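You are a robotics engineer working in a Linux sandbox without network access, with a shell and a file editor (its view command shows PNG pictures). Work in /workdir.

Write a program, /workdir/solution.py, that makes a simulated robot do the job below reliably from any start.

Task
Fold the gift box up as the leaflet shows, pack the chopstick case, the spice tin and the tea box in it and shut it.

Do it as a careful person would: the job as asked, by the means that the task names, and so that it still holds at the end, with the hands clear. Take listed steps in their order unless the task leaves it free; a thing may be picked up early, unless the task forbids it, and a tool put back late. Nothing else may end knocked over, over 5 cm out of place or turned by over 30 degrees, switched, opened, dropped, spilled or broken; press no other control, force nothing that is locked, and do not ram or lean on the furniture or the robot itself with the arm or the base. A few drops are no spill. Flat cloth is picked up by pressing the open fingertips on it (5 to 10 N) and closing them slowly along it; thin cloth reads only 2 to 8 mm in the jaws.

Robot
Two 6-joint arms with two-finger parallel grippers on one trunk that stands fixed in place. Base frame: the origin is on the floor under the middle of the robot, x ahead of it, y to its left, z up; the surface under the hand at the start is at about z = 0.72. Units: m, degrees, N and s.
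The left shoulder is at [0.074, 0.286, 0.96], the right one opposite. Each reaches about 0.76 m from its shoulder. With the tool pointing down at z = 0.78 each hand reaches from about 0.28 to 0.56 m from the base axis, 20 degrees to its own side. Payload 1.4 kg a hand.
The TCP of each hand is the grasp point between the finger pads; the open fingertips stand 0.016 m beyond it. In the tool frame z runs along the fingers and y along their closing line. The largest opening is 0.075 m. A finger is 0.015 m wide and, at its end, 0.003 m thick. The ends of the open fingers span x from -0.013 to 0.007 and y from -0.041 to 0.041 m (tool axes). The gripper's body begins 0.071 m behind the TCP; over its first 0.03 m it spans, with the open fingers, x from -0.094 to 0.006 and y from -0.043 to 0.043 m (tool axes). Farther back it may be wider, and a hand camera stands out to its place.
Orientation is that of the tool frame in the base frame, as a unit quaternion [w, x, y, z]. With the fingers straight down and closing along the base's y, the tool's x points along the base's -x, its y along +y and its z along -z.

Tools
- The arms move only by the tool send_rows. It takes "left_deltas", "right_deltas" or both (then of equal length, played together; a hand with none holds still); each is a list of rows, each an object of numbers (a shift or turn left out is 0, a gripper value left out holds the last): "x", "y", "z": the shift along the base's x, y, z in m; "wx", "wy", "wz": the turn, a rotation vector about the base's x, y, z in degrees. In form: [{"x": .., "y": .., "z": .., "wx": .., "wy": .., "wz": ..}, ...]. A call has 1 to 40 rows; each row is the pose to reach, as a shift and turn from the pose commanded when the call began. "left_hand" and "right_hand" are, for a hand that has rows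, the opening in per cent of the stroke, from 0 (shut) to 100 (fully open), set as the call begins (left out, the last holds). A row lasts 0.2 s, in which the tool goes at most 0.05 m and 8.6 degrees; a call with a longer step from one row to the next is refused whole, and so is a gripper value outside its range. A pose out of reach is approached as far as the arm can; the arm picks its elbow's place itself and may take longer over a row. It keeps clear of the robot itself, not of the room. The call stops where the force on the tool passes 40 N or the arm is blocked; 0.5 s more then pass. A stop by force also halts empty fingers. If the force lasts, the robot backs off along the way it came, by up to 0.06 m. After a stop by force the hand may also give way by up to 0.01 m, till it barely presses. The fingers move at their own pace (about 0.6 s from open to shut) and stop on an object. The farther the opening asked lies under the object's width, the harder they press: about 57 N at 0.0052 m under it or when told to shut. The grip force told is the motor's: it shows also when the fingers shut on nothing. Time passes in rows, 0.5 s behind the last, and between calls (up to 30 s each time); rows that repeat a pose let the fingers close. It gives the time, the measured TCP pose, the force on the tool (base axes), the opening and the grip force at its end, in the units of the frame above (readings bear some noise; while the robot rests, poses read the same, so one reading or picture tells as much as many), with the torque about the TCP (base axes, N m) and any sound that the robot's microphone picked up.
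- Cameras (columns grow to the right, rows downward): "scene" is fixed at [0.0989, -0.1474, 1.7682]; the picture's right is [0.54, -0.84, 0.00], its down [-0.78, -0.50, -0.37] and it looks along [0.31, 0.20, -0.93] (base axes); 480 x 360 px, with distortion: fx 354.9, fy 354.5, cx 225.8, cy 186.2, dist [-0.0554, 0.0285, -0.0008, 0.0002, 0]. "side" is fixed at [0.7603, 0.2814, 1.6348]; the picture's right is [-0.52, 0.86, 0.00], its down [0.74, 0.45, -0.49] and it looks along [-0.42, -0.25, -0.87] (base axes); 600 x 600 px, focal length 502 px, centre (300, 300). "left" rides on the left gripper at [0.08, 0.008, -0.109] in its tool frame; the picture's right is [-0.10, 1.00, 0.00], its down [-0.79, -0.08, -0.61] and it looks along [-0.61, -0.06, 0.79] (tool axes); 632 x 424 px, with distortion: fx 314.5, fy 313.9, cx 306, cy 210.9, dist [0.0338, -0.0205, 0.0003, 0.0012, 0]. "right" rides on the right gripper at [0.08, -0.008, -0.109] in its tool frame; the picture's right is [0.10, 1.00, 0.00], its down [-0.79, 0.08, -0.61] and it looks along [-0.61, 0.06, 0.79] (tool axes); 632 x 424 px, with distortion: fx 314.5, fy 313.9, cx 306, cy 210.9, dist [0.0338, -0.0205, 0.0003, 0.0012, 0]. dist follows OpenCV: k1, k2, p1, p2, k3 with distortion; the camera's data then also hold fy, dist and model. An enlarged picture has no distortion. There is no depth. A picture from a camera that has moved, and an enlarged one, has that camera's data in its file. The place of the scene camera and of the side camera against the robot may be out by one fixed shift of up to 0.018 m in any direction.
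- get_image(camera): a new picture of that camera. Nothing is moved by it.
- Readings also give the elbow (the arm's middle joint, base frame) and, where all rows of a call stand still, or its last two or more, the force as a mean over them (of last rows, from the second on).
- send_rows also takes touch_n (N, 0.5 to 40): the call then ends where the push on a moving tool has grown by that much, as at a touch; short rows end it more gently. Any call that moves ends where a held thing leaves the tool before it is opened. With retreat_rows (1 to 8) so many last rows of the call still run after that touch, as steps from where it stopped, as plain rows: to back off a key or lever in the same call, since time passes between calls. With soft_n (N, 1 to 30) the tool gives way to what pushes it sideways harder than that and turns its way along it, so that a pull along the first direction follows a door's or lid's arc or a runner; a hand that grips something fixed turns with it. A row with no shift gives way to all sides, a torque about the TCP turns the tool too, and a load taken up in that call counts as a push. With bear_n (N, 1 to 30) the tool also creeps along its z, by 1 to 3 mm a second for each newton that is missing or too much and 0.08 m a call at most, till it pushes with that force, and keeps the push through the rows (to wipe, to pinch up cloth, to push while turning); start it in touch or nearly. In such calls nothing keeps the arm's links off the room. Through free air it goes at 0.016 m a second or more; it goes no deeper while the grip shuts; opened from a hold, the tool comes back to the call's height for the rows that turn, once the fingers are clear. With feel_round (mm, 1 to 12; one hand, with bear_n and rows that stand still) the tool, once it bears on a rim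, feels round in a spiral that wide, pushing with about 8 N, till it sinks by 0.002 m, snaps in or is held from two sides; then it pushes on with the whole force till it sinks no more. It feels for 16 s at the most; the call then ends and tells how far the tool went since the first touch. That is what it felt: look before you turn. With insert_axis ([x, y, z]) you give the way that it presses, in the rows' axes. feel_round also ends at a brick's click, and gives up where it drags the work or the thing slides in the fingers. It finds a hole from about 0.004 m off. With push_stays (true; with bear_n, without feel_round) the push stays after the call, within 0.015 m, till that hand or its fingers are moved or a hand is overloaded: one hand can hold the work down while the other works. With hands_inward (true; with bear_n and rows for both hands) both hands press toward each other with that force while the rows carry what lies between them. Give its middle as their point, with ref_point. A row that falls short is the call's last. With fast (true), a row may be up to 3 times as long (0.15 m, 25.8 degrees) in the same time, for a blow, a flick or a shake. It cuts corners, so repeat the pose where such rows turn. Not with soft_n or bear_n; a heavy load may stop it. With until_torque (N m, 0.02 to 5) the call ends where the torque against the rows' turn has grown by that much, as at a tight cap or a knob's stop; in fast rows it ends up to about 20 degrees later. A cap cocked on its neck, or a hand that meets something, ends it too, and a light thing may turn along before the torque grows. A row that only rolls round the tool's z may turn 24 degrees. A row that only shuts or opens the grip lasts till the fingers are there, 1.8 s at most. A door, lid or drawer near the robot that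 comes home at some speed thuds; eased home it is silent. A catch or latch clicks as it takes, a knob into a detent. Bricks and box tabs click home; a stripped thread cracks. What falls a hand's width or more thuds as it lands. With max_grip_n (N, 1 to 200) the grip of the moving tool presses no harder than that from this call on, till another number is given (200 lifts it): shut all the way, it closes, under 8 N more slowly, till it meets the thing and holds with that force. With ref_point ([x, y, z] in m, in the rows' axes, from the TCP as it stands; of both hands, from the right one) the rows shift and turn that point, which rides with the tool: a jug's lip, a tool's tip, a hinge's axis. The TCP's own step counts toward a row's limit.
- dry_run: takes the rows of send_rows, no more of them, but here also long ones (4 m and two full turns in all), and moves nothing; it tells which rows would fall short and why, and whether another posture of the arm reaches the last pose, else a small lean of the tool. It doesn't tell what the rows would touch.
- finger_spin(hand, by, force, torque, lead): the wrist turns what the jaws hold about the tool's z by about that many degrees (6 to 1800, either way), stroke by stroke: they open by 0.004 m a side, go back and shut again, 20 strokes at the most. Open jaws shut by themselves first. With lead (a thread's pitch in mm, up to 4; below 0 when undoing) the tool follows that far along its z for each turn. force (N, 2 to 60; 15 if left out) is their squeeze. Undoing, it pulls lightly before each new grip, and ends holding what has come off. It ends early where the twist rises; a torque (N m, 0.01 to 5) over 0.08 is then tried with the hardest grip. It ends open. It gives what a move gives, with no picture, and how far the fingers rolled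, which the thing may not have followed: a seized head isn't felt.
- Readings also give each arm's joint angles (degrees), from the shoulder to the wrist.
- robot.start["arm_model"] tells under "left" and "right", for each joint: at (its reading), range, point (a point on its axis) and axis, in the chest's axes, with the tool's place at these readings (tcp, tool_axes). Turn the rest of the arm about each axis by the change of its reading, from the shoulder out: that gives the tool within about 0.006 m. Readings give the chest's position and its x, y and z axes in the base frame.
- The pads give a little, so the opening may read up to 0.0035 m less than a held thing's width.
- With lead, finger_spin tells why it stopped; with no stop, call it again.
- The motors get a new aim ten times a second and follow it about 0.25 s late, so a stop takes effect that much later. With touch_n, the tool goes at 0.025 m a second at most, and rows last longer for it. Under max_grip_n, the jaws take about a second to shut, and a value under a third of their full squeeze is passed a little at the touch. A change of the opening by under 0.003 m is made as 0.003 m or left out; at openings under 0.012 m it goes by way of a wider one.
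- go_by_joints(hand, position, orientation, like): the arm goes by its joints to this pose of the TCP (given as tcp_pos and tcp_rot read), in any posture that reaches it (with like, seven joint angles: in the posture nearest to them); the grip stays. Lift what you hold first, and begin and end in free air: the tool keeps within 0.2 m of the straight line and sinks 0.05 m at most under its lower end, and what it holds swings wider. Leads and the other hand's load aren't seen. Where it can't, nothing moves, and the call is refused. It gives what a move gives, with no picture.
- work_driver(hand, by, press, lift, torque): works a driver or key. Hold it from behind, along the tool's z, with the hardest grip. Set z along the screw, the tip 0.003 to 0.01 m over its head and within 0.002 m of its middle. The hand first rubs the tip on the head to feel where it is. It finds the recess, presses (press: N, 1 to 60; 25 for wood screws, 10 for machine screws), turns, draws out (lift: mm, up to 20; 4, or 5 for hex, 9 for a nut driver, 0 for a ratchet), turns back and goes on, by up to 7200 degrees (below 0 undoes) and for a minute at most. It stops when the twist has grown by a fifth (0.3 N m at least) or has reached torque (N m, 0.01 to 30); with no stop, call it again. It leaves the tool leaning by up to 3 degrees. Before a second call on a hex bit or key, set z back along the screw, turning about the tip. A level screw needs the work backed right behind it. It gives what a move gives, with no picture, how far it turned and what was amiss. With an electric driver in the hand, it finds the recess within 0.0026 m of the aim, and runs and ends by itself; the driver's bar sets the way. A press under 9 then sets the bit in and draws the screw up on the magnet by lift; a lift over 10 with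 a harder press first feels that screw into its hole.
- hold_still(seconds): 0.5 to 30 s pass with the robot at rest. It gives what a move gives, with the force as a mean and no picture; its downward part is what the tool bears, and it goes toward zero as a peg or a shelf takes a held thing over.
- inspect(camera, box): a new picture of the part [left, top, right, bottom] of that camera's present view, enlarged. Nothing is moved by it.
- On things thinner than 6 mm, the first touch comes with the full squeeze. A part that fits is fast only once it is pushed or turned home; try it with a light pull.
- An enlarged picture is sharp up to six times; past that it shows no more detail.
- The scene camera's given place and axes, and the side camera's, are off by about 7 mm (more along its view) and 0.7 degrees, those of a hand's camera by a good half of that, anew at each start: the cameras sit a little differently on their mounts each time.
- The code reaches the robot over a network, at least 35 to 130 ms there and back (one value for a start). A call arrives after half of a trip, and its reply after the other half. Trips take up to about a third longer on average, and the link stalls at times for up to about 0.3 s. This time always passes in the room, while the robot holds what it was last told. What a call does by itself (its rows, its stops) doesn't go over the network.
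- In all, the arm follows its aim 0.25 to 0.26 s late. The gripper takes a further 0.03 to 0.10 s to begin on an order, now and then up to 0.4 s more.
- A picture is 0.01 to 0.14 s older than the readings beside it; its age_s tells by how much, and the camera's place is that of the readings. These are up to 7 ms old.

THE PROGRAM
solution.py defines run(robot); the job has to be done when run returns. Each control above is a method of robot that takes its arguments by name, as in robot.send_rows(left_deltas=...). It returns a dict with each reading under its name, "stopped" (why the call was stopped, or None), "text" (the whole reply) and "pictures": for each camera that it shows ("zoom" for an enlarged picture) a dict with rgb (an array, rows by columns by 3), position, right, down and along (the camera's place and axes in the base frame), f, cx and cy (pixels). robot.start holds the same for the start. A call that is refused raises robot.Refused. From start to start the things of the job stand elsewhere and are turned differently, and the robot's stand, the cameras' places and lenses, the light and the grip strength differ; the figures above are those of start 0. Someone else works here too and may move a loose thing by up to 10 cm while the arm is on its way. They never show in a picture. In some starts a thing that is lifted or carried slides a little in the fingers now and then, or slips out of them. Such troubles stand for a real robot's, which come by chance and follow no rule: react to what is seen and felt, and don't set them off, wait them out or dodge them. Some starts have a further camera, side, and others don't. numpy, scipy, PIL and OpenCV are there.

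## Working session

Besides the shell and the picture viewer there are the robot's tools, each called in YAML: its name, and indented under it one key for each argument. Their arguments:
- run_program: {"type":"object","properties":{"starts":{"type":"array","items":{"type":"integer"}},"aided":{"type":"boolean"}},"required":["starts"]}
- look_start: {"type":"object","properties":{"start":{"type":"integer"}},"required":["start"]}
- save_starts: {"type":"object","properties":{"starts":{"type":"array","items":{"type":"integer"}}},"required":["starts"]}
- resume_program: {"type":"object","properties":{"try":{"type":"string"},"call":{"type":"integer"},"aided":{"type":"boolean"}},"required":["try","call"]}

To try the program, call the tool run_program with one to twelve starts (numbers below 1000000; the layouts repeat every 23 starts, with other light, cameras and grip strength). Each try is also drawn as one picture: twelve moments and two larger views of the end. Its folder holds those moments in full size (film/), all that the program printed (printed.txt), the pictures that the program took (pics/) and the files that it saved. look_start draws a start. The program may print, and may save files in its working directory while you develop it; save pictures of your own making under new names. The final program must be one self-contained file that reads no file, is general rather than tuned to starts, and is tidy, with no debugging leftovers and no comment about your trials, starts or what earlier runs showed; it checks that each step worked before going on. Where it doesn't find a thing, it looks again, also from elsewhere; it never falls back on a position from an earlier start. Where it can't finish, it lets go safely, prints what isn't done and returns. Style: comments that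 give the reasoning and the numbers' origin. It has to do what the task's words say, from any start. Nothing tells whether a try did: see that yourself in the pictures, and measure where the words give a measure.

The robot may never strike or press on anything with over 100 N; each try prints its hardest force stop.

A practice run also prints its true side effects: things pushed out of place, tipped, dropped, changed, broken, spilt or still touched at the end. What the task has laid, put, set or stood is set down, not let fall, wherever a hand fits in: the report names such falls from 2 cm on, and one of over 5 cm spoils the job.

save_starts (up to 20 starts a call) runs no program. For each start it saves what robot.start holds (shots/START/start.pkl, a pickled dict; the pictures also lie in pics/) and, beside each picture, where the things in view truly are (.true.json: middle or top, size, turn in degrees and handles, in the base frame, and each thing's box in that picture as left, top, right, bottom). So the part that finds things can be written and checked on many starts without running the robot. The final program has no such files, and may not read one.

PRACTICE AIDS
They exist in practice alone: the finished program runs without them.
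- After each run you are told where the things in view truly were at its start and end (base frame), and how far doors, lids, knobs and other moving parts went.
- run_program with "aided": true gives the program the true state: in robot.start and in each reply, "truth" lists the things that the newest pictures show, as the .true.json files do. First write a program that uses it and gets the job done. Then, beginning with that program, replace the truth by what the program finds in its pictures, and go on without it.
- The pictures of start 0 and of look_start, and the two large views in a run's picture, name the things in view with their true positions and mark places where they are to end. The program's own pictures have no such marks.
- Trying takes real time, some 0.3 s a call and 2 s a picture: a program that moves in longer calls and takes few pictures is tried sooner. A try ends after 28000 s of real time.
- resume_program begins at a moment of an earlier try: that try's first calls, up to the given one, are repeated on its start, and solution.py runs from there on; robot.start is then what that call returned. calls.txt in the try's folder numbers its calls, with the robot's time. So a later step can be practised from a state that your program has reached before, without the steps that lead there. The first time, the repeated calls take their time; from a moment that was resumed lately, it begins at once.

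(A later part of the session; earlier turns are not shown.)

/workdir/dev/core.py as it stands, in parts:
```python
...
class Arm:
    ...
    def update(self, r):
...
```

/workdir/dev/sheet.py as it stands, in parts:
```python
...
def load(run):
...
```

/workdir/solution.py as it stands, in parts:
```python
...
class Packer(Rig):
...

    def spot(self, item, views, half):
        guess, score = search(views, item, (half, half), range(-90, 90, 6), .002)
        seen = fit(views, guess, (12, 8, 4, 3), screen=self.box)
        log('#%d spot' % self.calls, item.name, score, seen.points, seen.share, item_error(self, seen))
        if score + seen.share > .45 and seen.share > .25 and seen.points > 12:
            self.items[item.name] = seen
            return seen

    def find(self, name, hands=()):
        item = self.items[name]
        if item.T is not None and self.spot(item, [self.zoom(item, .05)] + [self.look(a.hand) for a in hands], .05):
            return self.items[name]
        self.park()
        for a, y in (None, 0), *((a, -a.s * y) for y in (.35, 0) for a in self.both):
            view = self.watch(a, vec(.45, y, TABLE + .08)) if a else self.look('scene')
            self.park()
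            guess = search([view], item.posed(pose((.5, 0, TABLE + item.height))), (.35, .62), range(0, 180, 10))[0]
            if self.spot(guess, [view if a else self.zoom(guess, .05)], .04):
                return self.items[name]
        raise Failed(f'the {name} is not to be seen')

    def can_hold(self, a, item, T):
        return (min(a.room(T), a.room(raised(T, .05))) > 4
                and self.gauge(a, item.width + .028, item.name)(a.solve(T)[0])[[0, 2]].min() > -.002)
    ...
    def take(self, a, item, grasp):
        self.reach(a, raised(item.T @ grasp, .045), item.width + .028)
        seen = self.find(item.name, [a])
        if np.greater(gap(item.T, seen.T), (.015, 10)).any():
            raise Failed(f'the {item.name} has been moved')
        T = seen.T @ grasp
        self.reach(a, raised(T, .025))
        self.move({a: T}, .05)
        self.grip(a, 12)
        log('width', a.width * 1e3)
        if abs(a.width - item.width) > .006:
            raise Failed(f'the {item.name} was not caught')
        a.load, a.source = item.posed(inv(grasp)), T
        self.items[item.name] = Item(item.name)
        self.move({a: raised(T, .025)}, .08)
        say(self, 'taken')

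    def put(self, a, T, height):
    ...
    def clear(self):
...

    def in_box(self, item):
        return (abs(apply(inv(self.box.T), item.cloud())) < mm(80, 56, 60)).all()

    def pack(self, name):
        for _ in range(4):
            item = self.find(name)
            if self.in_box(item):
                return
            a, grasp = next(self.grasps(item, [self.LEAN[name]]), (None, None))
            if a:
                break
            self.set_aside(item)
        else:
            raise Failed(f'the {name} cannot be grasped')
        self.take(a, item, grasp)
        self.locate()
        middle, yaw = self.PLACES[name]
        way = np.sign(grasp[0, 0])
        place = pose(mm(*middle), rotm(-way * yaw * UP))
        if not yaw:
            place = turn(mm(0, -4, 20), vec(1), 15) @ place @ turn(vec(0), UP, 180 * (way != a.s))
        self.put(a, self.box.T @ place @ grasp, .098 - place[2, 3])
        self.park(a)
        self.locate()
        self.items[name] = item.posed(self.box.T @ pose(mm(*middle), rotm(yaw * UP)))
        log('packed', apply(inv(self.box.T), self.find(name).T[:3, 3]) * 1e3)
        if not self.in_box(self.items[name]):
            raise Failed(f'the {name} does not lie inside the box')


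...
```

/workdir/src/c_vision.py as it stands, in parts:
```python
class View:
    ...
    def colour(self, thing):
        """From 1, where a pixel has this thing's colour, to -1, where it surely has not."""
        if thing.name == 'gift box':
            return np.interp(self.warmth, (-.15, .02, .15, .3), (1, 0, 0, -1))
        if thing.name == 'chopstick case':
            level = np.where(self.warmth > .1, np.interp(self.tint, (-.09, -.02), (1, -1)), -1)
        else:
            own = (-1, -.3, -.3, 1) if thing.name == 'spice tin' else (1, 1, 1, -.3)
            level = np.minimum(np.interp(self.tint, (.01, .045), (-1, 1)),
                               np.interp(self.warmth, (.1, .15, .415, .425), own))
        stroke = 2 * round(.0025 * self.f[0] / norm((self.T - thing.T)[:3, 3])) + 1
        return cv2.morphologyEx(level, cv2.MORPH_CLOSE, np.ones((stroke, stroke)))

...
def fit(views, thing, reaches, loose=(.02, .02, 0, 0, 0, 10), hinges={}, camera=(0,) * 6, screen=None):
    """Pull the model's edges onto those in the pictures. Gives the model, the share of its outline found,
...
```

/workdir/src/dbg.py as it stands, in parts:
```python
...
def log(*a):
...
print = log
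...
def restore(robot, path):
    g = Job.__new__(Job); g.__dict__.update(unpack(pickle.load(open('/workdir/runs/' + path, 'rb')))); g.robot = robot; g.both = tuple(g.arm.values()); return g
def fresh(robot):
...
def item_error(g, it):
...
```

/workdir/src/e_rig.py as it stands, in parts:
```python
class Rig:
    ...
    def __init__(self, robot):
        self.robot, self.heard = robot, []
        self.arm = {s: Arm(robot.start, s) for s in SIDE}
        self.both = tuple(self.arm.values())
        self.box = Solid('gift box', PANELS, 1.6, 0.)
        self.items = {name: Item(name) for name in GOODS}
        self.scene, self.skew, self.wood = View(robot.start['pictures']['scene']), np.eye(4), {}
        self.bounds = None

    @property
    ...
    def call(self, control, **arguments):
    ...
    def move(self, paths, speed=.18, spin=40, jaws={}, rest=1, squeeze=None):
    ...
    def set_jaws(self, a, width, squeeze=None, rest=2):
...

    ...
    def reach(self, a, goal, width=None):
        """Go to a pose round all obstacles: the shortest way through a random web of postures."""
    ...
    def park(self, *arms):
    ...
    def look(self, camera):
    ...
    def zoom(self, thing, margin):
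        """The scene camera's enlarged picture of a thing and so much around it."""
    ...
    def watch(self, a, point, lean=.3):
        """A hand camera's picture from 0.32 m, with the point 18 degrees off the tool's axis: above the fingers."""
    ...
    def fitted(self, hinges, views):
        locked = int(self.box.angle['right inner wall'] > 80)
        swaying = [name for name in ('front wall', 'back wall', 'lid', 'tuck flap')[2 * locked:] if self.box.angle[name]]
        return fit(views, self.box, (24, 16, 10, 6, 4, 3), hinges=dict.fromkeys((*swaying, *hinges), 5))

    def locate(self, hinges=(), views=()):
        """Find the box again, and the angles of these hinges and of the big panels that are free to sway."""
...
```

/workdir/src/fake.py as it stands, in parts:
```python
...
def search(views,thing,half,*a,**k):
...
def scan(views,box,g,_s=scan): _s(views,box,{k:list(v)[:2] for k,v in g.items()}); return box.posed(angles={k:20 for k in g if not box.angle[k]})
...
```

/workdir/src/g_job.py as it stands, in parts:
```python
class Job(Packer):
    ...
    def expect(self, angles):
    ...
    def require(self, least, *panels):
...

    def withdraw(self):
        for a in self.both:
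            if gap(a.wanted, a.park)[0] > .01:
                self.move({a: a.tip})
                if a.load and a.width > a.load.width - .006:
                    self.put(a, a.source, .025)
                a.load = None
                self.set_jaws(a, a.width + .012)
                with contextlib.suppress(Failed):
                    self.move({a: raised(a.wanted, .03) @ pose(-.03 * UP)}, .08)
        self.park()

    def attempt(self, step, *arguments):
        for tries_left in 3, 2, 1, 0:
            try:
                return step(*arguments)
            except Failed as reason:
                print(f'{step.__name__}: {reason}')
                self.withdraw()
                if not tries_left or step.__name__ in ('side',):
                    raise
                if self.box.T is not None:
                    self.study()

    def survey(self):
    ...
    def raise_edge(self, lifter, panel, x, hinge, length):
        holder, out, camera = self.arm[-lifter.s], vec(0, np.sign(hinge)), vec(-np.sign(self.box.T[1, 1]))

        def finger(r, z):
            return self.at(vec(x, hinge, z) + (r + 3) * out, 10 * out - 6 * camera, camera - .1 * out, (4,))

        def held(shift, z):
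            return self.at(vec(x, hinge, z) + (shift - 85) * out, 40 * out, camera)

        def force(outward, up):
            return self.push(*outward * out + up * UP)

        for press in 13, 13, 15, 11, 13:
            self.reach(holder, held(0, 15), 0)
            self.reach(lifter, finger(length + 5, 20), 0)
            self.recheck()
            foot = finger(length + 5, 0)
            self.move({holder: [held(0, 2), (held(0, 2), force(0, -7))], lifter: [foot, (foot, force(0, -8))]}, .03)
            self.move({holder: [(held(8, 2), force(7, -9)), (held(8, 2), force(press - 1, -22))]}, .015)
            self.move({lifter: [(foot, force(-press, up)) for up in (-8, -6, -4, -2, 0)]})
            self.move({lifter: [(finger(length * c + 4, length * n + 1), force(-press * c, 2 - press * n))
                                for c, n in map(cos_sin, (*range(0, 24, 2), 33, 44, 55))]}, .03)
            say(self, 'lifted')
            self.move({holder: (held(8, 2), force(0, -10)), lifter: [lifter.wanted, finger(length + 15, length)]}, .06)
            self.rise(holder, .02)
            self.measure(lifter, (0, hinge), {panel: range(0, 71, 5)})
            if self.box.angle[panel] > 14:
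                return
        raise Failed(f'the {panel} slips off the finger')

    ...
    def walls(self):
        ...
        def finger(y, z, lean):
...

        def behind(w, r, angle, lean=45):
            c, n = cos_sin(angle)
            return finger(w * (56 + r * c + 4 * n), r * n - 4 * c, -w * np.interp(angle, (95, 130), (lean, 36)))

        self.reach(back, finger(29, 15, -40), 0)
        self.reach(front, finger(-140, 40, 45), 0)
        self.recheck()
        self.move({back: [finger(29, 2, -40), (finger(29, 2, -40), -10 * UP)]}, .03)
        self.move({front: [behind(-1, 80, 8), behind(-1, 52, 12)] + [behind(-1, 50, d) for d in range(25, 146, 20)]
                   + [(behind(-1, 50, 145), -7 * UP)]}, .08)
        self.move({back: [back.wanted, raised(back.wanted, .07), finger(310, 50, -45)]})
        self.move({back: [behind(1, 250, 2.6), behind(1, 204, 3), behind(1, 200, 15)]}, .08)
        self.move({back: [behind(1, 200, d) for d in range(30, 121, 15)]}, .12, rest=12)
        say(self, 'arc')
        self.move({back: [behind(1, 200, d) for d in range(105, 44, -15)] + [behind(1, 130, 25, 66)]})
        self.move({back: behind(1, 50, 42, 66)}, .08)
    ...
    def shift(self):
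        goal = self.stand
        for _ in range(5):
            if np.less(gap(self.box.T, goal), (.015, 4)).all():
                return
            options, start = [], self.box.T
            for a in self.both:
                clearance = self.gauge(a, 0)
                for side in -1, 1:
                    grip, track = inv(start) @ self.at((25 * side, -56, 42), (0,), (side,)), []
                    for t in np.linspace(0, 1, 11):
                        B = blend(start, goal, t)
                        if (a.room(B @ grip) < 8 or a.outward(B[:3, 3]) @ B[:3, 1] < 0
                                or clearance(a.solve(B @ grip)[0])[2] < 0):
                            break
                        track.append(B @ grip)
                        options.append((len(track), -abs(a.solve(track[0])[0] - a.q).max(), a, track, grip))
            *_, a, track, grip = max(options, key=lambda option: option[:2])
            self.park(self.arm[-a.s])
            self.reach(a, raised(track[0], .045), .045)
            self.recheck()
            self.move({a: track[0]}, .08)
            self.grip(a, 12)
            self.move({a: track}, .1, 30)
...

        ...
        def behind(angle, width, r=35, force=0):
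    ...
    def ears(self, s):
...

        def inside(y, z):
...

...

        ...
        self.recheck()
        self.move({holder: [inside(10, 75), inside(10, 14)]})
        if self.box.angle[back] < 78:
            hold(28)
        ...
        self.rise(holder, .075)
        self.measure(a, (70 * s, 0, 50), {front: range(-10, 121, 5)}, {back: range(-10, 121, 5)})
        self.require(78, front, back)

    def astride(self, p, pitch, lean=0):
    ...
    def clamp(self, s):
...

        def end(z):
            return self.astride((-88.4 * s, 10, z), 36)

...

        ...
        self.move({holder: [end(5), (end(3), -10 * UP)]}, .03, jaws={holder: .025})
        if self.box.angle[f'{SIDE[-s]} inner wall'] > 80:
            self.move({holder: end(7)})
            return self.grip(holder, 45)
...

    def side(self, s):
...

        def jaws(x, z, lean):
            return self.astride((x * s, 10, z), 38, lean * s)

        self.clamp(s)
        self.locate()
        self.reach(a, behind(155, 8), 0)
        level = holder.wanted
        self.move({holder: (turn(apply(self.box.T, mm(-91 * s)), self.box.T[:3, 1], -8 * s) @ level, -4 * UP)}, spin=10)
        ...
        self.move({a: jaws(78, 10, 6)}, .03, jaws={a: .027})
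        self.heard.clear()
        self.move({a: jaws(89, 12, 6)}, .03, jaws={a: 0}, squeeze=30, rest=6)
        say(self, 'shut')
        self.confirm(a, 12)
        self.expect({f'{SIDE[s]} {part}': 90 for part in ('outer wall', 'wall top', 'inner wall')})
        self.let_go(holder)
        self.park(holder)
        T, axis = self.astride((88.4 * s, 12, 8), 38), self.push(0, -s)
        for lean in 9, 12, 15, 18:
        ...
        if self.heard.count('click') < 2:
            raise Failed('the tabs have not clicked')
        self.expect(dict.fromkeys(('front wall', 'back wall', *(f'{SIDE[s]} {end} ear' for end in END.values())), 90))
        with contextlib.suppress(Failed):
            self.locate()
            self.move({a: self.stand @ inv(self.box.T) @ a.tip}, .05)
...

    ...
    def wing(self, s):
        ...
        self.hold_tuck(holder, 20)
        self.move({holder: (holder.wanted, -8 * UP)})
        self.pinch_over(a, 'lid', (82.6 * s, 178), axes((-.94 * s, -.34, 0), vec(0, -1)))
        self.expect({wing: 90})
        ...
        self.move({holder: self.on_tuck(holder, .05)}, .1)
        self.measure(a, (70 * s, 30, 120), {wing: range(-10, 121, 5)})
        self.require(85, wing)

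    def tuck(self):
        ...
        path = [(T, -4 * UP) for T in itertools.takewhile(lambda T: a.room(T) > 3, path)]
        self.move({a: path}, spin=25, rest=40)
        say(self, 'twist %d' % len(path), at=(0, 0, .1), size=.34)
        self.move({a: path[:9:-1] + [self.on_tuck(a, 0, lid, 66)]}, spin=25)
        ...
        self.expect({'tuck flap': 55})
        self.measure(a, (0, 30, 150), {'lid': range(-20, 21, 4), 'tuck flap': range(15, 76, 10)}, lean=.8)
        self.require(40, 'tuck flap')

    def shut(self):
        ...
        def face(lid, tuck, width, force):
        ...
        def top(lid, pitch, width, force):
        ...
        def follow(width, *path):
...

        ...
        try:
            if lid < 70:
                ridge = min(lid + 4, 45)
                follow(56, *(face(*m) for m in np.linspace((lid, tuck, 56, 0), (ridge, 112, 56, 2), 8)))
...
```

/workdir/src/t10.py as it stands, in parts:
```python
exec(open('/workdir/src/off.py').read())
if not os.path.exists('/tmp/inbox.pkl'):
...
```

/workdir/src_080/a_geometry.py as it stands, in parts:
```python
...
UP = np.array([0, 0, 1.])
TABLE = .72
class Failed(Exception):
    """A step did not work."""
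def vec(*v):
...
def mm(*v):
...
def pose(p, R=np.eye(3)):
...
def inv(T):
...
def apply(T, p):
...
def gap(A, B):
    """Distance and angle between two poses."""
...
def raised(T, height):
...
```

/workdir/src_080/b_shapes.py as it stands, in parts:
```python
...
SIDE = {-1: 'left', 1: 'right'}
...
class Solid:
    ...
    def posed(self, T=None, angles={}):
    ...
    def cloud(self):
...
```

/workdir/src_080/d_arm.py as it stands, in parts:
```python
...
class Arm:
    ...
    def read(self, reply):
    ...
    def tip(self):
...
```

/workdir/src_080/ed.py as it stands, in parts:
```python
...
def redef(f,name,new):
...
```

View /workdir/dev/t.png

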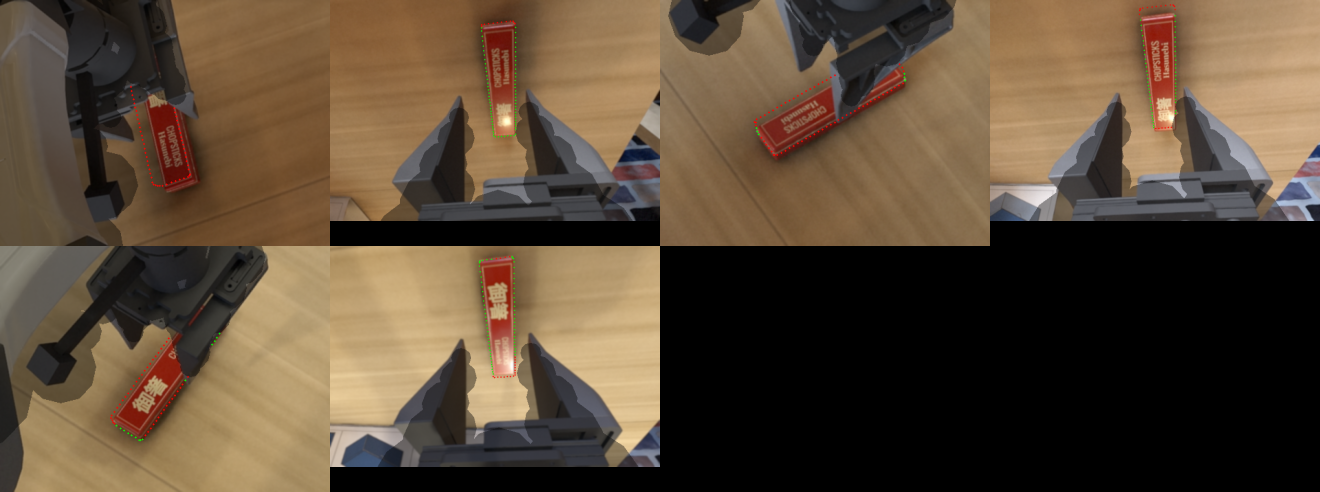

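```bash
cd /workdir && cp -r src src_087 && cat > /tmp/e.py <<'E'
import sys; sys.path.insert(0,'/workdir/src'); from ed import *
sub('c',"""            level = np.minimum(np.interp(self.tint, (.01, .045), (-1, 1)),
""","""            level = np.minimum(np.interp(self.tint + .1 * np.maximum(self.warmth - .6, 0), (.01, .045), (-1, 1)),
""")
redef('f','spot','''
    def spot(self, item, views, half):
        shape = item.posed(angles=dict.fromkeys(item.panels, -150)) if self.in_box(item) else item
        guess, score = search(views, shape, (half, half), range(-90, 90, 6), .002)
        seen = fit(views, guess, (12, 8, 4, 3), screen=self.box)
        log('#%d spot' % self.calls, item.name, score, seen.points, seen.share, item_error(self, seen))
        if score + seen.share > .45 and seen.share > .25 and seen.points > 12:
            self.items[item.name] = item.posed(seen.T)
            return True
        return False
''')
redef('f','find','''
    def find(self, name, hands=()):
        item = self.items[name]
        if item.T is not None and self.spot(item, [self.zoom(item, .05)] + [self.look(a.hand) for a in hands], .05):
            return self.items[name]
        self.park()
        places = [(None, None)] + [(a, vec(.4, -a.s * y, TABLE)) for y in (0, .35) for a in self.both]
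        for a, place in places:
            view = self.watch(a, place) if a else self.look('scene')
            self.park()
            guess = search([view], item.posed(pose((.5, 0, TABLE + item.height))), (.35, .62), range(0, 180, 10))[0]
            if self.spot(guess, [view if a else self.zoom(guess, .05)], .04):
                return self.items[name]
        raise Failed(f'the {name} is not to be seen')
''')
sub('f',"""        if np.greater(gap(item.T, seen.T), (.015, 10)).any():
            raise Failed(f'the {item.name} has been moved')
        T = seen.T @ grasp
""","""        if np.greater(gap(item.T, seen.T), (.02, 10)).any():
            raise Failed(f'the {item.name} has been moved')
        T = seen.T @ pose(vec((inv(seen.T) @ item.T)[0, 3])) @ grasp
""")
sub('f',"""        return (abs(apply(inv(self.box.T), item.cloud())) < mm(80, 56, 60)).all()
""","""        return len(self.locked) == 2 and (abs(apply(inv(self.box.T), item.T[:3, 3])) < mm(80, 50, 60)).all()
""")
sub('f',"""        log('packed', apply(inv(self.box.T), self.find(name).T[:3, 3]) * 1e3)
        if not self.in_box(self.items[name]):
            raise Failed(f'the {name} does not lie inside the box')
""","""        if not self.in_box(self.find(name)):
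            raise Failed(f'the {name} does not lie inside the box')
        log('packed', apply(inv(self.box.T), self.items[name].T[:3, 3]) * 1e3)
""")
sub('e',"        self.bounds = None\n","        self.bounds, self.doubts, self.locked = None, (), set()\n")
sub('e',"""        locked = int(self.box.angle['right inner wall'] > 80)
        swaying = [name for name in ('front wall', 'back wall', 'lid', 'tuck flap')[2 * locked:] if self.box.angle[name]]
""","""        walls = () if self.locked else ('front wall', 'back wall')
        swaying = [name for name in (*walls, 'lid', 'tuck flap') if self.box.angle[name]]
""")
redef('e','study','''
    def resolve(self, views):
        """Settle the doubts. Each gives hinges that have been worked on, and the angles that they may have now."""
        self.box = self.fitted((), views)
        for ranges in self.doubts:
            self.box = scan(views, self.box, ranges)
        self.locate([name for ranges in self.doubts for name in ranges], views)
        self.doubts = ()

    def study(self):
        """Look for the box with the hands out of the way: where it was, else around that and from both hands."""
        self.park()
        if not self.doubts:
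            with contextlib.suppress(Failed):
                return self.locate()
        views = [self.zoom(self.box, .14)]
        for a in self.both:
            guess = search(views, self.box, (.13, .13), range(-48, 49, 4))[0]
            views.append(self.watch(a, guess.cloud().mean(0)))
            self.park(a)
        self.box = search(views, self.box, (.13, .13), range(-48, 49, 4))[0]
        self.resolve(views[1:] + [self.zoom(self.box, .04)])
''')
redef('e','measure','''
    def measure(self, a, point, lean=.3):
        """Settle the doubts with a look at a point of the box from one hand and from the scene camera."""
        self.park(self.arm[-a.s])
        self.resolve([self.watch(a, apply(self.box.T, mm(*point)), lean), self.zoom(self.box, .04)])
''')
redef('g','withdraw','''
    def withdraw(self):
        anyway = contextlib.suppress(Failed)
        for _ in range(4):
            for a in self.both:
                if gap(a.wanted, a.park)[0] > .01:
                    with anyway:
                        self.move({a: a.tip})
                        if a.load and a.width > a.load.width - .006:
                            self.put(a, a.source, .025)
                    if a.load and a.width > a.load.width - .006 and a.tip[2, 3] > TABLE + .04:
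                        continue
                    a.load = None
                    with anyway:
                        self.set_jaws(a, a.width + .012)
                    with anyway:
                        self.move({a: raised(a.wanted, .03) @ pose(-.03 * UP)}, .08)
            for a in self.both:
                with anyway:
                    self.park(a)
''')
redef('g','attempt','''
    def attempt(self, step, *arguments):
        for count in range(5):
            try:
                if count and step != self.survey:
                    self.study()
                return step(*arguments)
            except Failed as reason:
                print(f'{step.__name__}: {reason}')
                self.withdraw()
        raise Failed('five tries have failed')
''')
sub('g',"""            foot = finger(length + 5, 0)
""","""            foot, self.doubts = finger(length + 5, 0), [{panel: range(0, 71, 5)}]
""")
sub('g',"self.measure(lifter, (0, hinge), {panel: range(0, 71, 5)})","self.measure(lifter, (0, hinge))")
sub('g',"""        self.move({back: [finger(29, 2, -40), (""","""        self.doubts = {'back wall': range(0, 101, 10), 'lid': range(-5, 66, 10)}, {'front wall': range(0, 111, 10)}
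        self.move({back: [finger(29, 2, -40), (""")
sub('g',"""            *_, a, track, grip = max(options""","""            if not options:
                raise Failed('no hand can reach the front wall')
            *_, a, track, grip = max(options""")
sub('g',"""        self.move({holder: [inside(10, 75), inside(10, 14)]})
""","""        self.doubts = [{ear: range(-10, 121, 5)} for ear in (front, back)]
        self.move({holder: [inside(10, 75), inside(10, 14)]})
""")
sub('g',"self.measure(a, (70 * s, 0, 50), {front: range(-10, 121, 5)}, {back: range(-10, 121, 5)})","self.measure(a, (70 * s, 0, 50))")
sub('g',"return self.astride((-88.4 * s, 10, z), 36)","return self.astride((-88.4 * s, 14, z), 45)")
sub('g',"        if self.box.angle[f'{SIDE[-s]} inner wall'] > 80:\n","        if -s in self.locked:\n")
sub('g',"return self.astride((x * s, 10, z), 38, lean * s)","return self.astride((x * s, 10, z), 37, lean * s)")
sub('g',"self.astride((88.4 * s, 12, 8), 38)","self.astride((88.4 * s, 12, 8), 37)")
sub('g',"""        self.clamp(s)
        self.locate()
        self.reach(a, behind(155, 8), 0)
""","""        if s in self.locked:
            return
        self.clamp(s)
        self.locate()
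        self.reach(a, behind(155, 8), 0)
        strip = [f'{SIDE[s]} {part}' for part in ('outer wall', 'wall top', 'inner wall')]
        self.doubts = [{part: range(0, 91, step) for part, step in zip(strip, (15, 30, 45))}]
""")
sub('g',"        self.heard.clear()\n","")
sub('g',"self.expect({f'{SIDE[s]} {part}': 90 for part in ('outer wall', 'wall top', 'inner wall')})","self.expect(dict.fromkeys(strip, 90))")
sub('g',"""            raise Failed('the tabs have not clicked')
""","""            raise Failed('the tabs have not clicked')
        self.locked.add(s)
        self.heard, self.doubts = [], ()
""")
sub('g',"""        self.move({holder: (holder.wanted, -8 * UP)})
""","""        self.doubts = [{wing: range(-10, 121, 5)}]
        self.move({holder: (holder.wanted, -8 * UP)})
""")
sub('g',"self.measure(a, (70 * s, 30, 120), {wing: range(-10, 121, 5)})","self.measure(a, (70 * s, 30, 120))")
sub('g',"""        self.move({a: path}, spin=25, rest=40)
""","""        self.doubts = [{'lid': range(-20, 21, 4), 'tuck flap': range(15, 76, 10)}]
        self.move({a: path}, spin=25, rest=40)
""")
sub('g',"self.measure(a, (0, 30, 150), {'lid': range(-20, 21, 4), 'tuck flap': range(15, 76, 10)}, lean=.8)","self.measure(a, (0, 30, 150), .8)")
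s=open('/workdir/src/g_job.py').read(); i=s.index("        try:\n            if lid < 70:")
s=s[:i]+'''        self.doubts = [{'lid': range(-10, 91, 5), 'tuck flap': (60, 90)}]
        if lid < 70:
            ridge = min(lid + 4, 45)
            follow(56, *(face(*m) for m in np.linspace((lid, tuck, 56, 0), (ridge, 112, 56, 2), 8)))
            follow(47, face(ridge, 113, 47, 1.5))
            follow(38, *(face(angle, 115, 38, 1.5) for angle in (ridge, ridge + 1, *np.linspace(ridge + 2, 65, 9))))
            follow(38, top(70, 20, 38, 2), top(74, 0, 38, 2))
        self.expect({'lid': 90, 'tuck flap': 90})
        follow(48, top(80, 0, 48, 3), top(86, 0, 48, 4), top(92, 0, 48, 6))
        self.call('hold_still', seconds=10)
        self.move({a: [a.wanted, raised(a.wanted, .05)]}, .05)
        self.measure(a, (0, -20, 60), .8)
        self.require(84, 'lid')
'''
open('/workdir/src/g_job.py','w').write(s)
sub('dbg',"g.robot = robot; g.both","g.robot = robot; g.__dict__.setdefault('doubts', ()); 'locked' in g.__dict__ or g.__dict__.update(heard=[], locked={s for s in SIDE if g.box.angle[SIDE[s] + ' inner wall'] > 80}); g.both")
E
python3 /tmp/e.py
cat src/f src/fake.py; src/mk 085_start11/ears && src/f 11 2>&1 | tail -5
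```

```text
#!/usr/bin/env python3
# dry run of the built solution.py on a kinematic stand-in with blank pictures: catches typos and unreachable poses
import os,sys; os.makedirs(D:='/tmp/f'+(sys.argv[1:] or ['4'])[0],exist_ok=True); os.chdir(D)
if os.path.exists('out.txt'): os.remove('out.txt')
exec(open('/workdir/solution.py').read())
class Fake:
    class Refused(Exception): pass
    start = pickle.load(open('/workdir/shots/%s/start.pkl' % (sys.argv[1:] or [4])[0], 'rb'))
    def send_rows(s, **k): return dict(stopped=None, text='left_ heard: click, click')
    def get_image(s, camera, box=None): return dict(text='', pictures={'zoom': s.start['pictures'][camera]})
    inspect = get_image
@wrap(Rig, 'play')
def _(g, inner, rows, o):
    inner(g, rows, o)
    for a in rows:
        a.q = a.goal.copy()
        if a.hand + '_hand' in o: a.width = o[a.hand + '_hand'] * .00075
def fit(views, thing, *a, _fit=fit, **k):
    T = [v.T for v in views]; n = len(_fit(views, thing, *a, **k).information)
    for v, t in zip(views, T): v.T = t
    t = thing.posed(); t.points = 200; t.share = .9; t.information = np.eye(n) * 1e8; return t
def search(views, thing, half, *a, _s=search, **k):
    r = _s(views, thing, half, *a, **k); return r if half[0] > .2 else (thing, .8)
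if os.path.exists('/workdir/src/fake.py'): exec(open('/workdir/src/fake.py').read())
t0 = time.time(); run(Fake())
builtins.print(*open('out.txt').read().splitlines()[-1:], 'cpu %.0f' % (time.time() - t0), D)
import json
_T={t['name']:t for t in json.load(open('/workdir/shots/%s/pics/000_scene.true.json'%(sys.argv[1:] or [4])[0]))['things']}
_search=search
def search(views,thing,half,*a,**k):
    if isinstance(thing,Item) and half[0]>.2: t=_T[thing.name]; return thing.posed(pose((*t['centre'][:2],TABLE+.018),rotm(t['yaw']*UP))),.8
    return _search(views,thing,half,*a,**k)
Fake.hold_still=Fake.send_rows
Rig.calibrate=lambda g,a:None
@wrap(Rig,'grip')
def _(g,inner,a,*r,**k):
    inner(g,a,*r,**k); f=sys._getframe(2)
    if f.f_code.co_name=='take': a.width=f.f_locals['item'].width
def scan(views,box,g,_s=scan): _s(views,box,{k:list(v)[:2] for k,v in g.items()}); return box.posed(angles={k:20 for k in g if not box.angle[k]})
Rig.confirm=lambda *a:None
CHECKPOINT shut 428 t=506 12:50:31 cpu 42 /tmp/f11
```

```bash
cd /workdir && src/mk && src/f 18 2>&1 | tail -3
```

```text
CHECKPOINT shut 379 t=0 12:52:06 cpu 79 /tmp/f18
```

run_program:
  starts: [18,19,20,21,22,1,11,13,6,39,31,23]
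  aided: true

```text
start 18: the program ran to its end; ended at 1035 s after 472 calls; force stops 0; side effects: none; picture: runs/088_start18/film.png
truly, at the start (base frame, m): gift box middle [0.56, -0.128, 0.721], turned 73.0 degrees; chopstick case middle [0.484, 0.2, 0.728], turned -4.0 degrees; gift box inside top [0.556, -0.127, 0.722], turned 73.0 degrees; spice tin middle [0.41, -0.491, 0.729], turned 117.0 degrees; tea box middle [0.38, -0.299, 0.729], turned -9.0 degrees; gift box tuck flap middle [0.315, -0.054, 0.721], turned to -0.0 degrees (shut 90.0, open 0.0); gift box right lid wing middle [0.424, 0.024, 0.721], turned to 0.0 degrees (shut 90.0, open 0.0); gift box lid middle [0.394, -0.078, 0.721], turned to -0.0 degrees (shut 90.0, open 0.0); gift box left lid wing middle [0.362, -0.179, 0.721], turned to 0.0 degrees (shut 90.0, open 0.0); gift box right back ear middle [0.511, 0.005, 0.721], turned to 0.0 degrees (shut 90.0, open 0.0); gift box back wall middle [0.476, -0.103, 0.721], turned to -0.0 degrees (shut 90.0, open 0.0); gift box left back ear middle [0.445, -0.211, 0.721], turned to 0.0 degrees (shut 90.0, open 0.0); gift box left inner wall middle [0.505, -0.308, 0.721], turned to 0.0 degrees (shut 90.0, open 0.0); gift box left wall top middle [0.515, -0.276, 0.721], turned to 0.0 degrees (shut 90.0, open 0.0); gift box left outer wall middle [0.524, -0.245, 0.721], turned to -0.0 degrees (shut 90.0, open 0.0); gift box right outer wall middle [0.595, -0.011, 0.721], turned to -0.0 degrees (shut 90.0, open 0.0)
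truly, at the end (base frame, m): gift box middle [0.383, 0.008, 0.721], turned -87.0 degrees; chopstick case middle [0.39, 0.009, 0.748], turned -85.0 degrees; gift box inside top [0.387, 0.008, 0.722], turned -87.0 degrees; spice tin middle [0.385, 0.037, 0.731], turned -176.0 degrees; tea box middle [0.385, -0.025, 0.731], turned 4.0 degrees; gift box left wall top middle [0.378, 0.097, 0.783], turned to 88.7 degrees (shut 90.0, open 0.0); gift box left front ear middle [0.346, 0.095, 0.751], turned to 89.5 degrees (shut 90.0, open 0.0)
truly, parts that move: gift box tuck flap turns from 90 (shut) to 0 (open) degrees: -0 at the start, -0 to 118 on the way, 88.1 at the end; gift box right lid wing turns from 90 (shut) to 0 (open) degrees: 0 at the start, -4.9 to 168.3 on the way, 93.4 at the end; gift box lid turns from 90 (shut) to 0 (open) degrees: -0 at the start, -26.4 to 91.5 on the way, 91.5 at the end; gift box left lid wing turns from 90 (shut) to 0 (open) degrees: 0 at the start, 0 to 170.5 on the way, 93.8 at the end; gift box right back ear turns from 90 (shut) to 0 (open) degrees: 0 at the start, -6.4 to 160.4 on the way, 89.5 at the end; gift box back wall turns from 90 (shut) to 0 (open) degrees: -0 at the start, -0.1 to 143.2 on the way, 90.7 at the end; gift box left back ear turns from 90 (shut) to 0 (open) degrees: 0 at the start, -6.4 to 158.4 on the way, 89.5 at the end; gift box left inner wall turns from 90 (shut) to 0 (open) degrees: 0 at the start, 0 to 110.1 on the way, 91.4 at the end

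start 19: the program ran to its end; ended at 701 s after 316 calls; force stops 0; side effects: none; picture: runs/088_start19/film.png
truly, at the start (base frame, m): gift box middle [0.493, 0.026, 0.721], turned 26.0 degrees; chopstick case middle [0.584, 0.291, 0.728], turned 78.0 degrees; gift box inside top [0.492, 0.029, 0.722], turned 26.0 degrees; spice tin middle [0.465, -0.256, 0.729], turned -12.0 degrees; tea box middle [0.563, -0.457, 0.729], turned -132.0 degrees; gift box left front ear middle [0.429, -0.1, 0.721], turned to -0.0 degrees (shut 90.0, open 0.0); gift box left inner wall middle [0.324, -0.056, 0.721], turned to -0.0 degrees (shut 90.0, open 0.0); gift box left lid wing middle [0.322, 0.137, 0.721], turned to 0.0 degrees (shut 90.0, open 0.0); gift box left wall top middle [0.353, -0.042, 0.721], turned to -0.0 degrees (shut 90.0, open 0.0); gift box left back ear middle [0.354, 0.053, 0.721], turned to 0.0 degrees (shut 90.0, open 0.0); gift box left outer wall middle [0.383, -0.027, 0.721], turned to -0.0 degrees (shut 90.0, open 0.0); gift box lid middle [0.418, 0.181, 0.721], turned to -0.0 degrees (shut 90.0, open 0.0); gift box back wall middle [0.455, 0.104, 0.721], turned to -0.0 degrees (shut 90.0, open 0.0); gift box tuck flap middle [0.382, 0.256, 0.721], turned to -0.0 degrees (shut 90.0, open 0.0); gift box front wall middle [0.531, -0.052, 0.721], turned to 0.0 degrees (shut 90.0, open 0.0); gift box right lid wing middle [0.513, 0.229, 0.721], turned to 0.0 degrees (shut 90.0, open 0.0)
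truly, at the end (base frame, m): gift box middle [0.41, -0.002, 0.721], turned -90.0 degrees; chopstick case middle [0.519, 0.369, 0.728], turned -1.0 degrees; gift box inside top [0.414, -0.002, 0.722], turned -90.0 degrees; spice tin middle [0.36, -0.373, 0.729], turned -1.0 degrees; tea box middle [0.563, -0.457, 0.729], turned -132.0 degrees; gift box right inner wall middle [0.41, -0.19, 0.721], turned to 0.0 degrees (shut 90.0, open 0.0); gift box left inner wall middle [0.409, 0.186, 0.722], turned to -0.0 degrees (shut 90.0, open 0.0); gift box right wall top middle [0.41, -0.158, 0.721], turned to 0.0 degrees (shut 90.0, open 0.0)
truly, parts that move: gift box left front ear turns from 90 (shut) to 0 (open) degrees: -0 at the start, -14.3 to 170.2 on the way, 87.3 at the end; gift box left inner wall turns from 90 (shut) to 0 (open) degrees: -0 at the start, -0 to -0 on the way, -0 at the end; gift box left lid wing turns from 90 (shut) to 0 (open) degrees: 0 at the start, 0 to 0 on the way, 0 at the end; gift box left wall top turns from 90 (shut) to 0 (open) degrees: -0 at the start, -0 to -0 on the way, 0 at the end; gift box left back ear turns from 90 (shut) to 0 (open) degrees: 0 at the start, -2.3 to 150.7 on the way, 84.5 at the end; gift box left outer wall turns from 90 (shut) to 0 (open) degrees: -0 at the start, -0.1 to 0.8 on the way, 0.5 at the end; gift box lid turns from 90 (shut) to 0 (open) degrees: -0 at the start, -20.8 to 9.7 on the way, -8.8 at the end; gift box back wall turns from 90 (shut) to 0 (open) degrees: -0 at the start, -0 to 139.3 on the way, 57.2 at the end

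start 20: the program ran to its end; ended at 1012 s after 447 calls; force stops 0; side effects: none; picture: runs/088_start20/film.png
truly, at the start (base frame, m): gift box middle [0.353, -0.133, 0.721], turned -75.0 degrees; chopstick case middle [0.654, 0.159, 0.728], turned -76.0 degrees; gift box inside top [0.357, -0.132, 0.722], turned -75.0 degrees; spice tin middle [0.437, -0.413, 0.729], turned 156.0 degrees; tea box middle [0.589, -0.31, 0.729], turned -28.0 degrees; gift box left inner wall middle [0.305, 0.049, 0.721], turned to 0.0 degrees (shut 90.0, open 0.0); gift box left wall top middle [0.313, 0.017, 0.721], turned to 0.0 degrees (shut 90.0, open 0.0); gift box right front ear middle [0.3, -0.265, 0.721], turned to -0.0 degrees (shut 90.0, open 0.0); gift box left outer wall middle [0.322, -0.015, 0.721], turned to -0.0 degrees (shut 90.0, open 0.0); gift box left front ear middle [0.242, -0.046, 0.721], turned to -0.0 degrees (shut 90.0, open 0.0); gift box right outer wall middle [0.385, -0.251, 0.721], turned to -0.0 degrees (shut 90.0, open 0.0); gift box right wall top middle [0.393, -0.283, 0.721], turned to 0.0 degrees (shut 90.0, open 0.0); gift box front wall middle [0.269, -0.156, 0.721], turned to 0.0 degrees (shut 90.0, open 0.0); gift box right inner wall middle [0.402, -0.315, 0.721], turned to 0.0 degrees (shut 90.0, open 0.0); gift box left back ear middle [0.407, -0.002, 0.721], turned to 0.0 degrees (shut 90.0, open 0.0); gift box right back ear middle [0.465, -0.221, 0.721], turned to 0.0 degrees (shut 90.0, open 0.0)
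truly, at the end (base frame, m): gift box middle [0.406, 0.0, 0.721], turned -95.0 degrees; chopstick case middle [0.419, -0.001, 0.748], turned 85.0 degrees; gift box inside top [0.41, -0.001, 0.722], turned -95.0 degrees; spice tin middle [0.416, 0.029, 0.731], turned 174.0 degrees; tea box middle [0.409, -0.032, 0.731], turned -5.0 degrees
truly, parts that move: gift box left inner wall turns from 90 (shut) to 0 (open) degrees: 0 at the start, 0 to 106.8 on the way, 92.2 at the end; gift box left wall top turns from 90 (shut) to 0 (open) degrees: 0 at the start, 0 to 104 on the way, 88 at the end; gift box right front ear turns from 90 (shut) to 0 (open) degrees: -0 at the start, -14.6 to 166.1 on the way, 89.5 at the end; gift box left outer wall turns from 90 (shut) to 0 (open) degrees: -0 at the start, -0.1 to 90.4 on the way, 89.6 at the end; gift box left front ear turns from 90 (shut) to 0 (open) degrees: -0 at the start, -14.6 to 172 on the way, 89.5 at the end; gift box right outer wall turns from 90 (shut) to 0 (open) degrees: -0 at the start, -0 to 90.4 on the way, 89.6 at the end; gift box right wall top turns from 90 (shut) to 0 (open) degrees: 0 at the start, 0 to 103.7 on the way, 91.7 at the end; gift box front wall turns from 90 (shut) to 0 (open) degrees: 0 at the start, 0 to 148 on the way, 89.4 at the end

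start 21: the program ran to its end; ended at 1038 s after 466 calls; force stops 0; side effects: none; picture: runs/088_start21/film.png
truly, at the start (base frame, m): gift box middle [0.54, 0.059, 0.721], turned 128.0 degrees; chopstick case middle [0.501, 0.291, 0.728], turned -93.0 degrees; gift box inside top [0.536, 0.057, 0.722], turned 128.0 degrees; spice tin middle [0.696, -0.336, 0.729], turned -138.0 degrees; tea box middle [0.465, -0.262, 0.729], turned 93.0 degrees; gift box right back ear middle [0.403, 0.097, 0.721], turned to 0.0 degrees (shut 90.0, open 0.0); gift box right lid wing middle [0.337, 0.037, 0.721], turned to 0.0 degrees (shut 90.0, open 0.0); gift box right inner wall middle [0.425, 0.208, 0.721], turned to 0.0 degrees (shut 90.0, open 0.0); gift box right wall top middle [0.445, 0.182, 0.721], turned to 0.0 degrees (shut 90.0, open 0.0); gift box right outer wall middle [0.465, 0.156, 0.721], turned to -0.0 degrees (shut 90.0, open 0.0); gift box lid middle [0.403, -0.046, 0.721], turned to -0.0 degrees (shut 90.0, open 0.0); gift box back wall middle [0.471, 0.006, 0.721], turned to -0.0 degrees (shut 90.0, open 0.0); gift box tuck flap middle [0.337, -0.097, 0.721], turned to -0.0 degrees (shut 90.0, open 0.0); gift box right front ear middle [0.538, 0.201, 0.721], turned to -0.0 degrees (shut 90.0, open 0.0); gift box front wall middle [0.608, 0.112, 0.721], turned to 0.0 degrees (shut 90.0, open 0.0); gift box left lid wing middle [0.467, -0.131, 0.721], turned to 0.0 degrees (shut 90.0, open 0.0)
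truly, at the end (base frame, m): gift box middle [0.397, 0.001, 0.721], turned -93.0 degrees; chopstick case middle [0.404, -0.004, 0.748], turned 86.0 degrees; gift box inside top [0.401, 0.001, 0.722], turned -93.0 degrees; spice tin middle [0.405, 0.032, 0.731], turned 177.0 degrees; tea box middle [0.4, -0.029, 0.731], turned -4.0 degrees
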